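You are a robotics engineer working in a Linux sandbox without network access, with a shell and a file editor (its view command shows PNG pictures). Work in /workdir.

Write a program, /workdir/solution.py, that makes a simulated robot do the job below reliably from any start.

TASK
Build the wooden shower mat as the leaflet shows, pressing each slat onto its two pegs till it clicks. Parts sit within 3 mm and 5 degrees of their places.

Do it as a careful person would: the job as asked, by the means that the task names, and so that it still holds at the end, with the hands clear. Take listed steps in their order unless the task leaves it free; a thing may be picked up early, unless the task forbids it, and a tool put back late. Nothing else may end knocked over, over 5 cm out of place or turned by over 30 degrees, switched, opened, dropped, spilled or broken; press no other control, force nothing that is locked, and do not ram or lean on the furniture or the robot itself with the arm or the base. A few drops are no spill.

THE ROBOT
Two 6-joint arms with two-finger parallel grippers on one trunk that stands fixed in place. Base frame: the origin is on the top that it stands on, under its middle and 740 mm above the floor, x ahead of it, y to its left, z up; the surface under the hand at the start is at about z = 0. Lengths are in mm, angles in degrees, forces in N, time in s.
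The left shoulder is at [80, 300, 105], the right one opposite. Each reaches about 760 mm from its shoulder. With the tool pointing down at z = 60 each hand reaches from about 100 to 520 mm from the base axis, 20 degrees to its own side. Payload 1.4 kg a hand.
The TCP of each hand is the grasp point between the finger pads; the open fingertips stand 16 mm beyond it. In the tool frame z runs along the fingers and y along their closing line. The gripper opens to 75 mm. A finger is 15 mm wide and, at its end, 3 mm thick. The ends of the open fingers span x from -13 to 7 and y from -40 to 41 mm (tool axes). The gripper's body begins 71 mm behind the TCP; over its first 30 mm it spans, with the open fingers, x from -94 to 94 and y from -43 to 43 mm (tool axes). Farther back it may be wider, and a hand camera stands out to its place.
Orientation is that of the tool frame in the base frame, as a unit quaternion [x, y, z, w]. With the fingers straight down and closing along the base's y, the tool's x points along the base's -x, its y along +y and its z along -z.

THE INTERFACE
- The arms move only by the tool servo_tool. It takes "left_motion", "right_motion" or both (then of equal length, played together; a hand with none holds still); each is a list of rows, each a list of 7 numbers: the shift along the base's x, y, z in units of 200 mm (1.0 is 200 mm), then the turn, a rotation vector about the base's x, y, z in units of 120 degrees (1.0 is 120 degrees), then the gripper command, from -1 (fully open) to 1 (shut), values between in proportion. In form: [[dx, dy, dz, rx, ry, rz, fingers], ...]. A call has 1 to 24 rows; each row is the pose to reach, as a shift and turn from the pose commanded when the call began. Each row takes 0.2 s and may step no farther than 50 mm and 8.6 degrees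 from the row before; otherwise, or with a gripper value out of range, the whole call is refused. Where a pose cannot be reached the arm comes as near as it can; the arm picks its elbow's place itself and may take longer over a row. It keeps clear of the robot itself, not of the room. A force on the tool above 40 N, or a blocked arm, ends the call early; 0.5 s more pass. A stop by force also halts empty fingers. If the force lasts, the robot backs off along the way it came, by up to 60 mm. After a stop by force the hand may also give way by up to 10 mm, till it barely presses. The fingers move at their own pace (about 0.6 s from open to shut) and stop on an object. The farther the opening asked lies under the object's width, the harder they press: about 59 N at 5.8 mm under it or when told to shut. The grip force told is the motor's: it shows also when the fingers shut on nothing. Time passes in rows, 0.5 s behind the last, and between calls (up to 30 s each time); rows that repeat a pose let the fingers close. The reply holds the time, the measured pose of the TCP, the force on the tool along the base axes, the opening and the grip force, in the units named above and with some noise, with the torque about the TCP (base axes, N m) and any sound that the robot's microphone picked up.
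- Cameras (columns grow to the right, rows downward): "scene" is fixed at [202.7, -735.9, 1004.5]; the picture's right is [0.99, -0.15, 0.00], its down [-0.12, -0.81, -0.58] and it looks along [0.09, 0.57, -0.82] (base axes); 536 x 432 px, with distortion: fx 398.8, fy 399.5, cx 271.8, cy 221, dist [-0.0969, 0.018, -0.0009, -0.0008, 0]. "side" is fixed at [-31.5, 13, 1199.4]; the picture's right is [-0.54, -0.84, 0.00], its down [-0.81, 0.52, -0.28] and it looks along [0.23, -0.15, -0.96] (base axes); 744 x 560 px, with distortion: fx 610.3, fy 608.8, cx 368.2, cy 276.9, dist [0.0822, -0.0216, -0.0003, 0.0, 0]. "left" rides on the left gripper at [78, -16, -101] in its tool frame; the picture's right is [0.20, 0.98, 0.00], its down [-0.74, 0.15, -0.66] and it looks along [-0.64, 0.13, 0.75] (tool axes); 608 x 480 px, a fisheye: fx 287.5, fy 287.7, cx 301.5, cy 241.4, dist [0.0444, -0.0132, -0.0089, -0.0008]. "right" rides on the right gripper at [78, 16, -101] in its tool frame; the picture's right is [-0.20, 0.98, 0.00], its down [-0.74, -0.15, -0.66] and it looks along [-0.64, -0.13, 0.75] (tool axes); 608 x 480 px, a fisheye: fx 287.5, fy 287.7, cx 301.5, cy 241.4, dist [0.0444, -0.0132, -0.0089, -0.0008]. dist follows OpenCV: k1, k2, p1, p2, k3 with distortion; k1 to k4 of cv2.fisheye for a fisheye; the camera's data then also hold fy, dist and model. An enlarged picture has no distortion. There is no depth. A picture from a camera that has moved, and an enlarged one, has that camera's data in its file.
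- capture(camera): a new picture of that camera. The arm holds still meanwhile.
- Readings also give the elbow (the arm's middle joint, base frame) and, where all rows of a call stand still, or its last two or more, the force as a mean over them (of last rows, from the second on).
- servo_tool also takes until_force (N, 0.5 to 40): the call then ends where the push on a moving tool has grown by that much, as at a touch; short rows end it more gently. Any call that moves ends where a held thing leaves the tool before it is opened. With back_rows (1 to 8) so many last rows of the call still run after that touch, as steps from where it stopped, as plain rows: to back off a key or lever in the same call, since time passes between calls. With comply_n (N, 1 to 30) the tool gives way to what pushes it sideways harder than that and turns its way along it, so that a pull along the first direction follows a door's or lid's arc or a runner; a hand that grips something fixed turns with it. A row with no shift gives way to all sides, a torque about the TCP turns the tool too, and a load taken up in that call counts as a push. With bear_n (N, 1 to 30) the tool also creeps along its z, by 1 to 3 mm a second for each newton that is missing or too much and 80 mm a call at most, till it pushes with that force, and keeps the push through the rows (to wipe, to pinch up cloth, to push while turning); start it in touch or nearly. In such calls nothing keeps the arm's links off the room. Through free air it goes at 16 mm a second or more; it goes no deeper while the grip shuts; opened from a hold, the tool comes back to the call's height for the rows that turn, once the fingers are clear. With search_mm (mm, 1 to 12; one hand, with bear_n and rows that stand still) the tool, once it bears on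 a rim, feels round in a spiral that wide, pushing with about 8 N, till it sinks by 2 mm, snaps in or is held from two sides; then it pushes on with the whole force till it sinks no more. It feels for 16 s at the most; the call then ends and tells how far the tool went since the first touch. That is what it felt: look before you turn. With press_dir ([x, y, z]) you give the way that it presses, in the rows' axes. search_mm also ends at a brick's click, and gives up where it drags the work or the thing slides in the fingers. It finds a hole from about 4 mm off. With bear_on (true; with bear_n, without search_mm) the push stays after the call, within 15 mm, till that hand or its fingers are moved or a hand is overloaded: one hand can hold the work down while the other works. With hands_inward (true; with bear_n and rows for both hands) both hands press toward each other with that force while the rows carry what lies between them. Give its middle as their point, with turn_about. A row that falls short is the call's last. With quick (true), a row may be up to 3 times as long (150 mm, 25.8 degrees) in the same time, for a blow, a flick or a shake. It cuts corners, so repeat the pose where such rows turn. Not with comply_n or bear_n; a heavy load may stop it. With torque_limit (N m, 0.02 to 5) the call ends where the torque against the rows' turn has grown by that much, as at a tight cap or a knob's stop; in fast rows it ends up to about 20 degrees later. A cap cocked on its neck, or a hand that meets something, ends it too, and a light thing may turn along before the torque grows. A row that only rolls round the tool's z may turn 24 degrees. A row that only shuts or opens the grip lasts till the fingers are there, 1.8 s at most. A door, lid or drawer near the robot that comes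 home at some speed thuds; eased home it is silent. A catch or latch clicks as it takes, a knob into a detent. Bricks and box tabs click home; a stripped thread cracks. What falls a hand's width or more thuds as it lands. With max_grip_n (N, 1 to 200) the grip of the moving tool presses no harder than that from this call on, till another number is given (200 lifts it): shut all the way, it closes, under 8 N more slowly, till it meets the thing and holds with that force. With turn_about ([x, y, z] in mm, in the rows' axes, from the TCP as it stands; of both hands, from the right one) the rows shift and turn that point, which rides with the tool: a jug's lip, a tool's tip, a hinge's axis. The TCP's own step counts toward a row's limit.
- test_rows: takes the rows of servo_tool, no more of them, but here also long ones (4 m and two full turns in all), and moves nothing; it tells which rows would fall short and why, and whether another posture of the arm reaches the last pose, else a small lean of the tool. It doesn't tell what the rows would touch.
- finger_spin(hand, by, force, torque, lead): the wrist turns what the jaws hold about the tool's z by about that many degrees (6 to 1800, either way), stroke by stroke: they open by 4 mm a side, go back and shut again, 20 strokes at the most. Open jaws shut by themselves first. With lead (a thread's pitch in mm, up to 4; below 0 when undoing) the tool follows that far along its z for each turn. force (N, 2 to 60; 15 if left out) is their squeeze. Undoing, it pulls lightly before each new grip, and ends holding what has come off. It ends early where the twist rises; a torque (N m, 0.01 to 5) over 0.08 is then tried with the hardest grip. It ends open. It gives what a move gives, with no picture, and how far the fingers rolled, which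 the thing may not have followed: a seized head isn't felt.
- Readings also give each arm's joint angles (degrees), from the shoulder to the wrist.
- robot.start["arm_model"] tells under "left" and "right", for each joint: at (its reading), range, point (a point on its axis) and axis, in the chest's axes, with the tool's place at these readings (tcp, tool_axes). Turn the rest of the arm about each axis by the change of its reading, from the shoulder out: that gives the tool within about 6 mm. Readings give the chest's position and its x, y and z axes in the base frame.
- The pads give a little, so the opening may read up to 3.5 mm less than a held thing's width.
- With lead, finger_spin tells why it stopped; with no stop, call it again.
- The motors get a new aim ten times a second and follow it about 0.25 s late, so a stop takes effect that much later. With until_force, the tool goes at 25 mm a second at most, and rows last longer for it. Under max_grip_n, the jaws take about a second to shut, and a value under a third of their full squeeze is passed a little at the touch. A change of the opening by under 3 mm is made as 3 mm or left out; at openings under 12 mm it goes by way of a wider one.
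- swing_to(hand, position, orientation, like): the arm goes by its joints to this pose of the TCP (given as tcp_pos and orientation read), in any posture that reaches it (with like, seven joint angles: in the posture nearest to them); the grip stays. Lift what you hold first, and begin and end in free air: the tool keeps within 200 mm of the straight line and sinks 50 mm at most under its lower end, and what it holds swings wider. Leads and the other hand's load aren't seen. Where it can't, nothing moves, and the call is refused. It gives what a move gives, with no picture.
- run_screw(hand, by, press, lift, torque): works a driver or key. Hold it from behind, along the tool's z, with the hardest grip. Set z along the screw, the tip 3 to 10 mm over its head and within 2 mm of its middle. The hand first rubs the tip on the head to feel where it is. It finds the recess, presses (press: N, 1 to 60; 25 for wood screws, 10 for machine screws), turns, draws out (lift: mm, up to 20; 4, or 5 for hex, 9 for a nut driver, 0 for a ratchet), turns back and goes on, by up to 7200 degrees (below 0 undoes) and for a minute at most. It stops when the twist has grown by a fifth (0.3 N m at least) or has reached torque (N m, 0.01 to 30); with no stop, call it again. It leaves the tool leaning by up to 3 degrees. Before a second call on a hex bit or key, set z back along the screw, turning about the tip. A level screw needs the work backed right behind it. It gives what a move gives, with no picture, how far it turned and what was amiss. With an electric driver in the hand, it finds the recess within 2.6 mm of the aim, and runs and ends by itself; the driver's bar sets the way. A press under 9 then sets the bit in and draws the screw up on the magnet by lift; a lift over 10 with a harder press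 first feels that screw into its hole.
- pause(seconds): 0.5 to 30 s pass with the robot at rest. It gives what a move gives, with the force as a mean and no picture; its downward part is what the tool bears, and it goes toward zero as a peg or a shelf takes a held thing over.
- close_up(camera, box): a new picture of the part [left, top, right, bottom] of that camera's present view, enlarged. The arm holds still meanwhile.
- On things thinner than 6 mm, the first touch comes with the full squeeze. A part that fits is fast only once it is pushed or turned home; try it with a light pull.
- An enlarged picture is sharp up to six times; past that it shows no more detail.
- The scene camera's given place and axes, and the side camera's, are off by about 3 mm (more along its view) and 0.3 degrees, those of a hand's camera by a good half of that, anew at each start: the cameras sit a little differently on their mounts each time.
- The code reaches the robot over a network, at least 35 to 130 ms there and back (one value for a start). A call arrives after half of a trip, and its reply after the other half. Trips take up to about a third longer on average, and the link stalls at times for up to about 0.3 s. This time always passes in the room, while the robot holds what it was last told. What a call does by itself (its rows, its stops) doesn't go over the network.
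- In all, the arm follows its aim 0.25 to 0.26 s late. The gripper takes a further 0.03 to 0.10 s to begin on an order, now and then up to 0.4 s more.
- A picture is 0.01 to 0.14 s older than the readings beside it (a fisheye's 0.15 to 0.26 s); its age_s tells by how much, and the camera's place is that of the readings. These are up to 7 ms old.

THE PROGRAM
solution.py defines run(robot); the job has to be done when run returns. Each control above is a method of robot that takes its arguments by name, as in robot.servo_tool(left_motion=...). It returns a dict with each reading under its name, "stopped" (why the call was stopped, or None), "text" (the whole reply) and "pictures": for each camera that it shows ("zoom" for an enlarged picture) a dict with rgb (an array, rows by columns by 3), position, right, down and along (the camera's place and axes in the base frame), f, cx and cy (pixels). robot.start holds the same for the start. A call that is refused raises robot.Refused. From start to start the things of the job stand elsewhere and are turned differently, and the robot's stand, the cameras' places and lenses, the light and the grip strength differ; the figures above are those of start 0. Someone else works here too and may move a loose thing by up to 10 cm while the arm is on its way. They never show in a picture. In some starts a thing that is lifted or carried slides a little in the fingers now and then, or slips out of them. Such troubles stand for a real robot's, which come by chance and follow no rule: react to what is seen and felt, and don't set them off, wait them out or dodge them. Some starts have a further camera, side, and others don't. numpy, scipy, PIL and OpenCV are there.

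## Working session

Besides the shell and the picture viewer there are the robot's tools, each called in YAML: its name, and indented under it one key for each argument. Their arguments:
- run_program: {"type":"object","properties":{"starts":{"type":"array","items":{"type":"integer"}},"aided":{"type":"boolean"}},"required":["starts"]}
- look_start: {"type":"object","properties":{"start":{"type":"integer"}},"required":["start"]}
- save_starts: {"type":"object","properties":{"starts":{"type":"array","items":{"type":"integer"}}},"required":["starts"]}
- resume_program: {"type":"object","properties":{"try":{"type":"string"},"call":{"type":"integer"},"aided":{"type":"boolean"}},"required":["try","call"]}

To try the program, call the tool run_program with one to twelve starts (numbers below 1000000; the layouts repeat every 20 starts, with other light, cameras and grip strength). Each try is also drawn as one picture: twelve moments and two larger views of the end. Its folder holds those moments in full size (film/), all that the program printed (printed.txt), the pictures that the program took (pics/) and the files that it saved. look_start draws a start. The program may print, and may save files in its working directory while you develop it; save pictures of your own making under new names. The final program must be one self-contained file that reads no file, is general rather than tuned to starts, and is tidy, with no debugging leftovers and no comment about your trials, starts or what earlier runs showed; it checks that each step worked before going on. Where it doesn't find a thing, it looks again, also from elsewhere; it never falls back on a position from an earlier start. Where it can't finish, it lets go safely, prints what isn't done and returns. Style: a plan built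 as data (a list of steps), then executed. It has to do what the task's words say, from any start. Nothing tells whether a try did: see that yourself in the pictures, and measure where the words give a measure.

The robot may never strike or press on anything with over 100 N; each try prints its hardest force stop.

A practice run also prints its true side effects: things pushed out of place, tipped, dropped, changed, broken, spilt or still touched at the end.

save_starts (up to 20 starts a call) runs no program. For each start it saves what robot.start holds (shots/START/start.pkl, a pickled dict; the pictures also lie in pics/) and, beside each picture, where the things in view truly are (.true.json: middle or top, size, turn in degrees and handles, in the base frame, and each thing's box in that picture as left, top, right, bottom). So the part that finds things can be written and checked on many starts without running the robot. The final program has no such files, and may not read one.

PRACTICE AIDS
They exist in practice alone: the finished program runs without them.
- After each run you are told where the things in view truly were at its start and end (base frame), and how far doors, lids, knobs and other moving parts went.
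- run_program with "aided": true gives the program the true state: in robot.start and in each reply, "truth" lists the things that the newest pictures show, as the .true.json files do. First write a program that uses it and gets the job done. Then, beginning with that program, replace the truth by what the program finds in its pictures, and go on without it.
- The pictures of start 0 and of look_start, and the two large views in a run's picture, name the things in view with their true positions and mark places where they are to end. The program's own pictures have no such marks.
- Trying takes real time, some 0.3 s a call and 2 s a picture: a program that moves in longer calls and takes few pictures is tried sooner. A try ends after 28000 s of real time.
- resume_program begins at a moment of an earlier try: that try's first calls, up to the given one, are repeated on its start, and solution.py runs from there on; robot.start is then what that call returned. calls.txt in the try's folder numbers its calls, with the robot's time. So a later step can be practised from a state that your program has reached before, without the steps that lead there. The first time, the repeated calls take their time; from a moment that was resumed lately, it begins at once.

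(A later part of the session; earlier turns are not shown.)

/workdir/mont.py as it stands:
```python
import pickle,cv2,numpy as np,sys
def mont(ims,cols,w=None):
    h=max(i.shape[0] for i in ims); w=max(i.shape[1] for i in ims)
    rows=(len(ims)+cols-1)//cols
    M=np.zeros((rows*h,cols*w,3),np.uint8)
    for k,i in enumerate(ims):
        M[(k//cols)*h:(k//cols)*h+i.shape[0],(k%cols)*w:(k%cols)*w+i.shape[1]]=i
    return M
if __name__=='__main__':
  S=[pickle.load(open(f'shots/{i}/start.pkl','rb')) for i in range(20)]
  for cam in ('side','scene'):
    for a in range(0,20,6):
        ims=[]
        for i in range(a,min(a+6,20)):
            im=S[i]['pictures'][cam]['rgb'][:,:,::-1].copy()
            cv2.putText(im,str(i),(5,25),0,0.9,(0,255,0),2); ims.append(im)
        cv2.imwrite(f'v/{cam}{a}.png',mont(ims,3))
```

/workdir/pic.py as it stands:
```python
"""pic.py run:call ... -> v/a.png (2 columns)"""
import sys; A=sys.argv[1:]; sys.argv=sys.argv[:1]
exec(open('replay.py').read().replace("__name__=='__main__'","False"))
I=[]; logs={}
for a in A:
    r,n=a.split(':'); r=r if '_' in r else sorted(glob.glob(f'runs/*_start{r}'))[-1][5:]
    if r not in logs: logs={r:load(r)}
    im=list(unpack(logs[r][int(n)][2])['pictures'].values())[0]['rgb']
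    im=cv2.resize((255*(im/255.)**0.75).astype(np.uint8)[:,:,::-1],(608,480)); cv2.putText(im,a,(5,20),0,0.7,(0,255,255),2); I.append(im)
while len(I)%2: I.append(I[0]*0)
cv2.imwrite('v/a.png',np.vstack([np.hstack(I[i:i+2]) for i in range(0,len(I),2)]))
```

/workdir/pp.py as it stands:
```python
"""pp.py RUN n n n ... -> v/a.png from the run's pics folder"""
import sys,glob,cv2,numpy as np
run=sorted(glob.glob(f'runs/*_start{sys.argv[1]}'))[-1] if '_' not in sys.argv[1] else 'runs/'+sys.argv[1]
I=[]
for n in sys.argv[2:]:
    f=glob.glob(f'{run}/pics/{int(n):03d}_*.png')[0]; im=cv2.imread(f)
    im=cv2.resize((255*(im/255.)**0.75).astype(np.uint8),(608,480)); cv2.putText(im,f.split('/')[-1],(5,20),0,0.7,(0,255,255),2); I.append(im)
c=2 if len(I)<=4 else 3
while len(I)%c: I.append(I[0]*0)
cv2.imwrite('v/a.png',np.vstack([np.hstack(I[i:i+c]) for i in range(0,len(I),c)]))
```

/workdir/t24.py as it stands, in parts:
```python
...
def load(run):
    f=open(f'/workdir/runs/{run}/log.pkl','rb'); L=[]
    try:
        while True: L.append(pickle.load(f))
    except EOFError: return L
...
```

View /workdir/v/a.png

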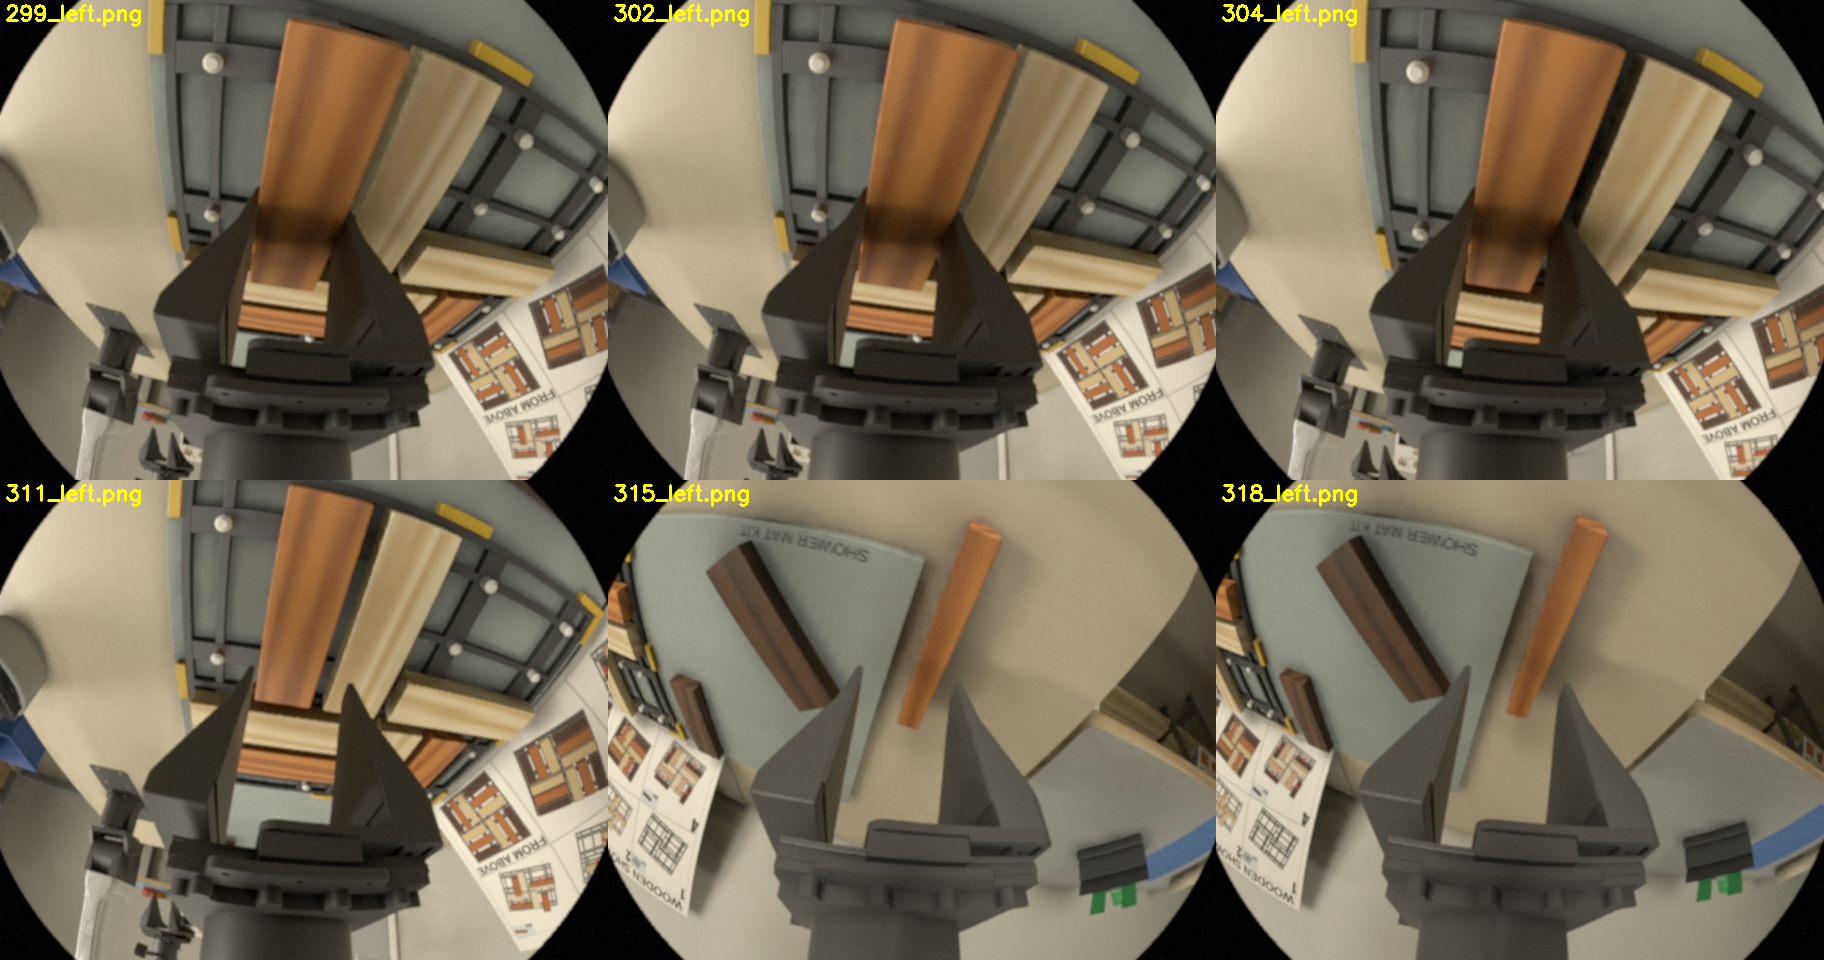

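run_program:
  starts: [200,217]

```text
start 200: the program ran to its end; ended at 978 s after 543 calls; force stops 0; side effects: none; picture: runs/018_start200/film.png
truly, at the start (base frame, mm): cream slat middle [252.0, 167.0, 20.0], turned -14.0 degrees; cream slat middle [290.0, -336.0, 20.0], turned 0.0 degrees; cream slat middle [460.0, 378.0, 20.0], turned 31.0 degrees; cream slat middle [453.0, -260.0, 20.0], turned 0.0 degrees; orange slat middle [248.0, 352.0, 20.0], turned -131.0 degrees; orange slat middle [220.0, -240.0, 20.0], turned 171.0 degrees; orange slat middle [498.0, 277.0, 20.0], turned -178.0 degrees; orange slat middle [519.0, -506.0, 14.0], turned 30.0 degrees; brown slat middle [290.0, 246.0, 20.0], turned 0.0 degrees; brown slat middle [213.0, -481.0, 18.0], turned 173.0 degrees; brown slat middle [453.0, 170.0, 20.0], turned 0.0 degrees; brown slat middle [429.0, -370.0, 20.0], turned -105.0 degrees; drainage grid middle [370.0, -45.0, 20.0], turned -90.0 degrees; shower mat kit board middle [370.0, -45.0, 10.0], turned -90.0 degrees; leaflet middle [642.0, -65.0, 133.0], turned -90.0 degrees
truly, at the end (base frame, mm): cream slat middle [343.0, 31.0, 27.0], turned -90.0 degrees; cream slat middle [293.0, -71.0, 27.0], turned 0.0 degrees; cream slat middle [445.0, -19.0, 27.0], turned 0.0 degrees; cream slat middle [395.0, -121.0, 27.0], turned 90.0 degrees; orange slat middle [293.0, 31.0, 27.0], turned 90.0 degrees; orange slat middle [445.0, -121.0, 27.0], turned 90.0 degrees; orange slat middle [445.0, 31.0, 27.0], turned -180.0 degrees; orange slat middle [293.0, -121.0, 27.0], turned 0.0 degrees; brown slat middle [243.0, 31.0, 27.0], turned -90.0 degrees; brown slat middle [212.0, -492.0, 20.0], turned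 176.0 degrees; brown slat middle [445.0, 81.0, 27.0], turned 0.0 degrees; brown slat middle [293.0, -171.0, 27.0], turned 180.0 degrees; tape strip middle [439.0, 810.0, 97.0], its own corners [[417.0, 797.0, 124.0], [438.0, 785.0, 124.0], [460.0, 822.0, 69.0], [439.0, 834.0, 69.0]], 73% lying open
brown slat, far right: the slat was lost from sight
brown slat, far right: the slat is not where it was seen
brown slat, far right: the slat is not where it was seen
brown slat, far right: the slat is not where it was seen
brown slat, far right: the slat is not where it was seen
brown slat, far right: the slat is not where it was seen
brown slat, far right: the slat is not where it was seen
brown slat, far right: the slat is not where it was seen
brown slat, far right: the slat is not where it was seen
brown slat, far right: the slat was lost from sight
Not done: brown slat, far right

start 217: the program ran to its end; ended at 799 s after 452 calls; force stops 0; side effects: none; picture: runs/018_start217/film.png
truly, at the start (base frame, mm): cream slat middle [290.0, 220.0, 20.0], turned 0.0 degrees; cream slat middle [290.0, -286.0, 20.0], turned 0.0 degrees; cream slat middle [489.0, 447.0, 18.0], turned -121.0 degrees; cream slat middle [453.0, -210.0, 20.0], turned 0.0 degrees; orange slat middle [245.0, 448.0, 16.0], turned -174.0 degrees; orange slat middle [290.0, -210.0, 20.0], turned 0.0 degrees; orange slat middle [453.0, 296.0, 20.0], turned 0.0 degrees; orange slat middle [428.0, -414.0, 20.0], turned -72.0 degrees; brown slat middle [286.0, 345.0, 20.0], turned -142.0 degrees; brown slat middle [230.0, -434.0, 19.0], turned 82.0 degrees; brown slat middle [453.0, 220.0, 20.0], turned 0.0 degrees; brown slat middle [453.0, -286.0, 20.0], turned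 0.0 degrees; drainage grid middle [370.0, 5.0, 20.0], turned -90.0 degrees; shower mat kit board middle [370.0, 5.0, 10.0], turned -90.0 degrees; leaflet middle [644.0, 17.0, 133.0], turned -91.0 degrees
truly, at the end (base frame, mm): cream slat middle [343.0, 82.0, 27.0], turned -90.0 degrees; cream slat middle [293.0, -20.0, 27.0], turned 0.0 degrees; cream slat middle [445.0, 32.0, 27.0], turned -180.0 degrees; cream slat middle [395.0, -70.0, 27.0], turned 90.0 degrees; orange slat middle [445.0, 82.0, 27.0], turned -180.0 degrees; orange slat middle [293.0, -70.0, 27.0], turned 0.0 degrees; orange slat middle [293.0, 82.0, 27.0], turned -90.0 degrees; orange slat middle [445.0, -70.0, 27.0], turned 90.0 degrees; brown slat middle [243.0, 82.0, 27.0], turned 90.0 degrees; brown slat middle [495.0, -70.0, 27.0], turned -90.0 degrees; brown slat middle [445.0, 132.0, 27.0], turned 0.0 degrees; brown slat middle [293.0, -120.0, 27.0], turned 0.0 degrees
All twelve slats clicked home.
```

```bash
cd /workdir; n=$(grep -n "lost from sight" runs/018_start200/trace.txt | head -1 | cut -d: -f1); sed -n "$((n-28)),$((n+6))p" runs/018_start200/trace.txt | cut -c1-250
```

```text
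 386   send right 4 cmd-q [ 0.1 -0.2 -0.6  0.1 -0.3  0.5] F [-1.6, -0.2, -2.7] gap 39.3  
 387   send right 5 cmd-q [ 0.2 -0.4 -0.3  0.1 -0.   0.2] F [1.3, 0.6, 0.2] gap 46.2  
 388   send right 6 cmd-q [ 0.2 -0.5 -0.9  1.2 -0.8  0.3] F [-3.0, -0.5, -3.2] gap 46.2  
 388     step [ 0.   0.  -3.5  4.3 -0.6  0. ] short [ 0.  -0.   0.4  0.2  0.2  0. ] miss [2.4 1.5 1.  0.3 0.3 0.1] sag [ 0.1 -0.5 -0.1  0.1  0.1  0.3] play [0.6 1.4 0.9 1.1 1.  0.9]
 389   send right 5 cmd-q [ 0.2 -1.3 -1.1  1.3 -0.   0.3] F [0.9, 0.0, -4.7] gap 46.2  
 389     step [ 0.  -2.2 -5.   7.   0.   0. ] short [ 0.   0.6 -0.   0.2 -0.   0. ] miss [ 0.7  0.   2.1  0.5 -0.5  0.1] sag [ 0.1 -0.3 -0.1  0.1  0.1  0.3] play [0.6 1.2 1.  1.1 1.  0.9]
 390   look right c390 751 0.89 [ 1.9  3.3 -1.5  0.2 -0.5 -0.1] spread [0.2 0.2 0.2 0.  0.1 0. ] 
 390 inspect 128 0.91 [-0.9  0.2  2.  -0.2 -0.1 -0.3] brown
 390 DONE Step(colour='brown', quarter=2, across=126)
 391   send right 24 cmd-q [-0.6 -0.2  0.9  1.3 -1.4 -1.8] F [2.8, -0.4, 1.0] gap 46.2  
 392   send right 1 cmd-q [-0.5 -0.3  1.   1.3 -0.9 -1. ] F [2.9, -1.8, 2.3] gap 46.2  
 393   look right c393 425 0.94 [ 1.7  0.2 -2.9  1.6 -1.5  0.1] spread [0.7 0.9 0.7 0.2 0.2 0.2] 
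 393   loose b 215,-483,13 y175 t35 e178
 393 grasp right (0, 15) 47 13.3 [ 214.7 -483.1   12.8] middle [-0.9 -0.9 -1.  -0.4 -0.6]
 394   send right 5 cmd-q [-0.2 -0.3 -0.2  0.1 -0.1  0.2] F [-1.1, 3.0, -1.7] gap 46.2  
 395   send right 13 cmd-q [ 0.3  0.6  1.1 -1.3  1.1  0.7] F [-1.2, -0.3, 4.0] gap 46.2  
 395     step [ 0.   4.3  3.9 -7.4  1.1  0.3] short [ 0.  -0.3  0.3 -0.3  0.  -0.4] miss [-0.5  0.   0.2  0.7 -0.2 -0.6] sag [ 0.1 -0.4 -0.   0.   0.1  0.1] play [0.6 1.1 1.  1.2 1.  0.8]
 396   send right 3 cmd-q [ 0.1 -0.3 -0.1  0.1  0.  -1.2] F [-1.6, 1.5, -0.8] gap 46.2  
 396     step [ 0.   0.   0.   0.   0.  -0.5] short [-0.   0.  -0.   0.  -0.  -0.5] miss [-0.3 -0.4  0.2  0.5 -0.2 -0.5] sag [ 0.1 -0.4 -0.   0.   0.1 -0.1] play [0.6 1.1 1.  1.2 1.  1. ]
 397   send right 3 cmd-q [ 0.3 -0.3 -0.  -0.   0.1 -1. ] F [0.1, 0.1, -1.2] gap 46.2  
 397     step [ 0.   0.   0.   0.   0.  -0.3] short [ 0.  0.  0. -0. -0.  0.] miss [-0.8 -1.   0.4  0.3 -0.4 -0.3] sag [ 0.1 -0.4 -0.   0.   0.1 -0.1] play [0.6 1.1 1.  1.2 1.  0.9]
 398   look right c398 489 0.96 [ 0.4 -0.5  0.1  0.1  0.  -0.4] spread [0.2 0.1 0.4 0.1 0.2 0.1] 
 398   track 187 1.0 [ 0.1  0.   0.1 -1.6  0.  -0.1] spread [0.3 0.2 0.4 1.2 0.3 0.2]
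 398 at 20 [ 0.3  1.5  1.3 -2.   0.5 -0.4]
 399   send right 8 cmd-q [ 0.4 -0.3  1.1 -1.4  0.9  0.8] F [-0.4, -4.0, 2.7] gap 46.2  
 399     step [ 1.  -0.   4.3 -6.1  1.1  0.8] short [-0.3  0.   0.1 -0.2 -0.2 -0.1] miss [0.3 0.3 0.6 0.1 0.3 0.3] sag [ 0.  -0.4  0.  -0.1  0.  -0.1] play [0.5 1.1 1.1 1.3 0.9 0.9]
 400   look right c400 329 0.97 [ 0.4 -0.3  1.8 -0.1 -0.2  0. ] spread [0.9 0.9 1.  0.2 0.2 0.2] 
 400   track 63 0.48 [ 8.3  2.4  1.4 -0.  -0.7  1.4] spread [1.2 1.2 1.9 1.9 1.5 1. ]
 400 SETBACK the slat was lost from sight
 401   send right 5 cmd-q [ 0.1 -0.4  0.1 -0.2  0.1 -0.1] F [-0.4, 0.1, 0.4] gap 46.2  
 402   send right 10 cmd-q [-0.1 -2.  -0.6  1.   0.  -0.5] F [0.1, -1.8, -3.7] gap 46.2  
 402     step [ 0.  -3.9 -9.7 13.6  0.   0. ] short [-0.  -0.5  0.5 -0.2 -0.  -0. ] miss [ 1.2 -0.5  0.1  0.3  0.2 -0.2] sag [ 0.  -0.5  0.2 -0.1  0.  -0.1] play [0.5 1.3 0.9 1.2 0.9 0.9]
 403   look right c403 436 0.94 [-0.7 -0.4 -2.3 -0.   0.2  0.1] spread [0.7 0.8 0.8 0.2 0.2 0.2] 
 403   loose b 215,-483,13 y175 t34 e178
 404   send right 6 cmd-q [ 0.6  0.9 -0.8  1.4  1.2  1. ] F [-6.0, 6.5, -2.6] gap 46.2  
```

```bash
cd /workdir && python - <<'EOF'
import json,glob
for s in (0,17):
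    f=sorted(glob.glob(f'shots/{s}/pics/*scene.true.json'))[0]
    d=json.load(open(f))
    d=d if isinstance(d,list) else d.get('things',d)
    for t in d:
        if 'slat' in str(t.get('name')) and t.get('middle',[0,0,20])[2]<19.5: print(s,t)
EOF
cat t28.py
```

```text
"""replay RUN up to call N and hand the Job over: exec'd by other scripts; state(run,n)->Job"""
import sys; _argv=sys.argv; sys.argv=sys.argv[:1]
import os
_src=os.environ.get('SRC','src')
exec(open('replay.py').read().replace("'src/","'"+_src+"/").replace("__name__=='__main__'","False")); sys.argv=_argv
_T['out']=open('v/replay.txt','w')
def state(run_name,n):
    J=[]; oi=Job.__init__
    def init(s,r): oi(s,r); J.append(s)
    Job.__init__=init; _T['n']=0
    try: run(Replay(run_name,n))
    except End as e: print(e)
    Job.__init__=oi
    return J[0]
```

```bash
cd /workdir
for s in 60 66 72; do echo == $s; grep -n "TESTDROP\|SETBACK\|DONE" runs/015_start$s/trace.txt | tail -14 | cut -c1-120 | head -6; done; grep " look " runs/018_start200/trace.txt | awk '$1>399{printf "%s:%s ",$1,$3}'; echo; cat sub.py; sed -n 1,200p dev.py | grep -n "def "
```

```text
== 60
48:  35 TESTDROP 0.13 [478.7 329.4  66.5]
50:  36 SETBACK test drop
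132:  77 DONE Step(colour='cream', quarter=0, across=26)
158:  90 TESTDROP 1 [341.5  28.5  75.1]
160:  91 SETBACK test drop
252: 157 SETBACK the slat is not where it was seen
== 66
229: 131 DONE Step(colour='cream', quarter=2, across=26)
284: 160 DONE Step(colour='cream', quarter=3, across=26)
354: 196 DONE Step(colour='orange', quarter=3, across=76)
383: 211 TESTDROP 0.56 [ 251.  -167.2   67.9]
385: 212 SETBACK test drop
472: 273 SETBACK no orange slat is within reach
== 72
102:  63 TESTDROP 0.34 [259.3 191.9  70.3]
104:  64 SETBACK test drop
168:  98 DONE Step(colour='cream', quarter=1, across=26)
199: 115 TESTDROP 0.85 [255.4 -59.1  72.8]
201: 116 SETBACK test drop
336: 183 SETBACK the slat did not go onto its pegs
400:right 403:right 405:right 408:right 419:left 425:right 427:right 430:right 440:right 443:right 453:right 456:right 467:left 473:right 475:right 478:right 488:right 491:right 501:right 504:right 515:left 521:right 524:right 526:right 536:right 541:right 
def sub(f,a,b):
    f='/workdir/src/'+f; s=open(f).read(); assert s.count(a)==1,(f,a,s.count(a)); open(f,'w').write(s.replace(a,b))
def between(f,a,z,b):
    f='/workdir/src/'+f; s=open(f).read(); assert s.count(a)==1,(f,a,s.count(a)); i=s.index(a); j=s.index(z,i+1); open(f,'w').write(s[:i]+b+s[j:])
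6:def rd(r,hand): return pose(r[hand+'_tcp_pos'],Rotation.from_quat(r[hand+'_orientation']).as_matrix())
7:def draw(view,fit,k=0,z=2,gamma=0.7):
17:def handviews(log,hand):
```

```bash
cd /workdir && for s in 60 66 72; do grep " look " runs/015_start$s/trace.txt | awk '{printf "%s:%s ",$1,substr($3,1,1)}' | cut -c1-900; echo; done; python pic.py 018_start200:403 018_start200:425 60:93 66:214 72:118 72:122 2>&1 | tail -3
```

```text
13:l 19:r 24:l 27:l 31:l 34:l 39:l 41:l 46:l 48:l 51:l 53:l 60:l 64:l 69:l 71:l 77:l 79:l 84:l 86:l 89:l 93:l 105:l 111:r 116:l 120:r 124:l 128:r 133:l 139:r 145:l 151:r 157:l 159:l 171:l 177:r 183:l 185:l 197:l 199:l 211:l 213:l 225:l 231:r 237:l 239:l 251:l 253:l 265:l 267:l 279:l 285:r 291:l 293:l 305:l 

13:l 19:r 24:l 27:l 31:l 34:l 36:l 42:l 44:l 51:l 53:l 58:l 60:l 63:l 66:l 73:l 75:l 81:l 86:r 91:r 94:r 97:r 102:r 104:r 109:r 112:r 115:r 117:r 121:r 123:r 131:r 133:r 138:r 140:r 143:r 146:r 151:r 153:r 160:r 163:r 167:r 171:r 175:r 178:r 181:r 188:r 190:r 196:r 199:r 204:r 207:r 210:r 215:r 227:l 233:r 238:l 242:r 246:l 250:r 255:l 261:r 267:l 273:r 275:r 287:l 293:r 305:l 311:r 316:l 320:r 324:l 328:r 333:l 339:r 345:l 351:r 353:r 365:l 371:r 376:l 380:r 384:l 388:r 393:l 399:r 405:l 411:r 413:r 425:l 431:r 436:l 440:r 444:l 448:r 453:l 459:r 465:l 471:r 473:r 485:l 491:r 503:l 509:r 514:l 518:r 522:l 526:r 531:l 537:r 543:l 549:r 551:r 563:l 569:r 574:l 578:r 582:l 586:r 591:l 597:r 603:l 609:r 611:r 623:l 629:r 634:l 638:r 642:l 646:r 651:l 657:r 663:l 669:r 671:r 683:l 689:r 701:l 707:r 712:l 716:r 720:l 724:r 729:l 735:r 741:l 747:r 749:r 761:l 767:r 772:l 776:r 780:l 784:r 789:

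13:l 19:r 24:l 29:l 33:l 36:l 38:l 41:l 43:l 50:l 52:l 57:l 59:l 62:l 67:l 69:l 72:l 75:l 78:l 80:l 83:l 87:l 89:l 98:l 103:r 108:r 111:r 114:r 119:r 121:r 126:r 130:r 133:r 135:r 141:r 145:r 147:r 151:r 153:r 159:r 161:r 165:r 167:r 170:r 172:r 178:r 180:r 182:r 186:r 191:r 196:r 207:l 213:r 215:r 220:r 223:r 226:r 228:r 235:r 237:r 239:r 244:r 248:r 250:r 255:r 257:r 261:r 263:r 266:r 268:r 273:r 275:r 279:r 284:r 289:r 291:r 294:r 296:r 299:r 301:r 306:r 311:r 313:r 319:r 321:r 327:r 329:r 332:r 334:r 340:r 342:r 348:r 350:r 354:r 359:r 364:r 366:r 371:r 375:r 378:r 380:r 385:r 387:r 392:r 394:r 400:r 402:r 404:r 410:r 412:r 414:r 417:r 419:r 423:r 425:r 429:r 434:r 439:r 450:l 456:r 458:r 463:r 467:r 470:r 472:r 477:r 479:r 484:r 486:r 491:r 493:r 499:r 501:r 507:r 509:r 515:r 517:r 521:r 524:r 529:r 531:r 536:r 540:r 543:r 545:r 549:r 554:r 556:r 560:r 562:r 566:r 569:r 571:r 575:r 

    im=list(unpack(logs[r][int(n)][2])['pictures'].values())[0]['rgb']
       ~~~~~~~~~~~~~~~~~~~~~~~~~~~~~~~~~~~~~~~~~~~~~~~~~~~~~^^^
IndexError: list index out of range
```

```bash
cd /workdir && python pic.py 018_start200:425 60:93 60:111 66:215 66:233 72:130 2>&1 | tail -3
```

```text
(no output)
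```

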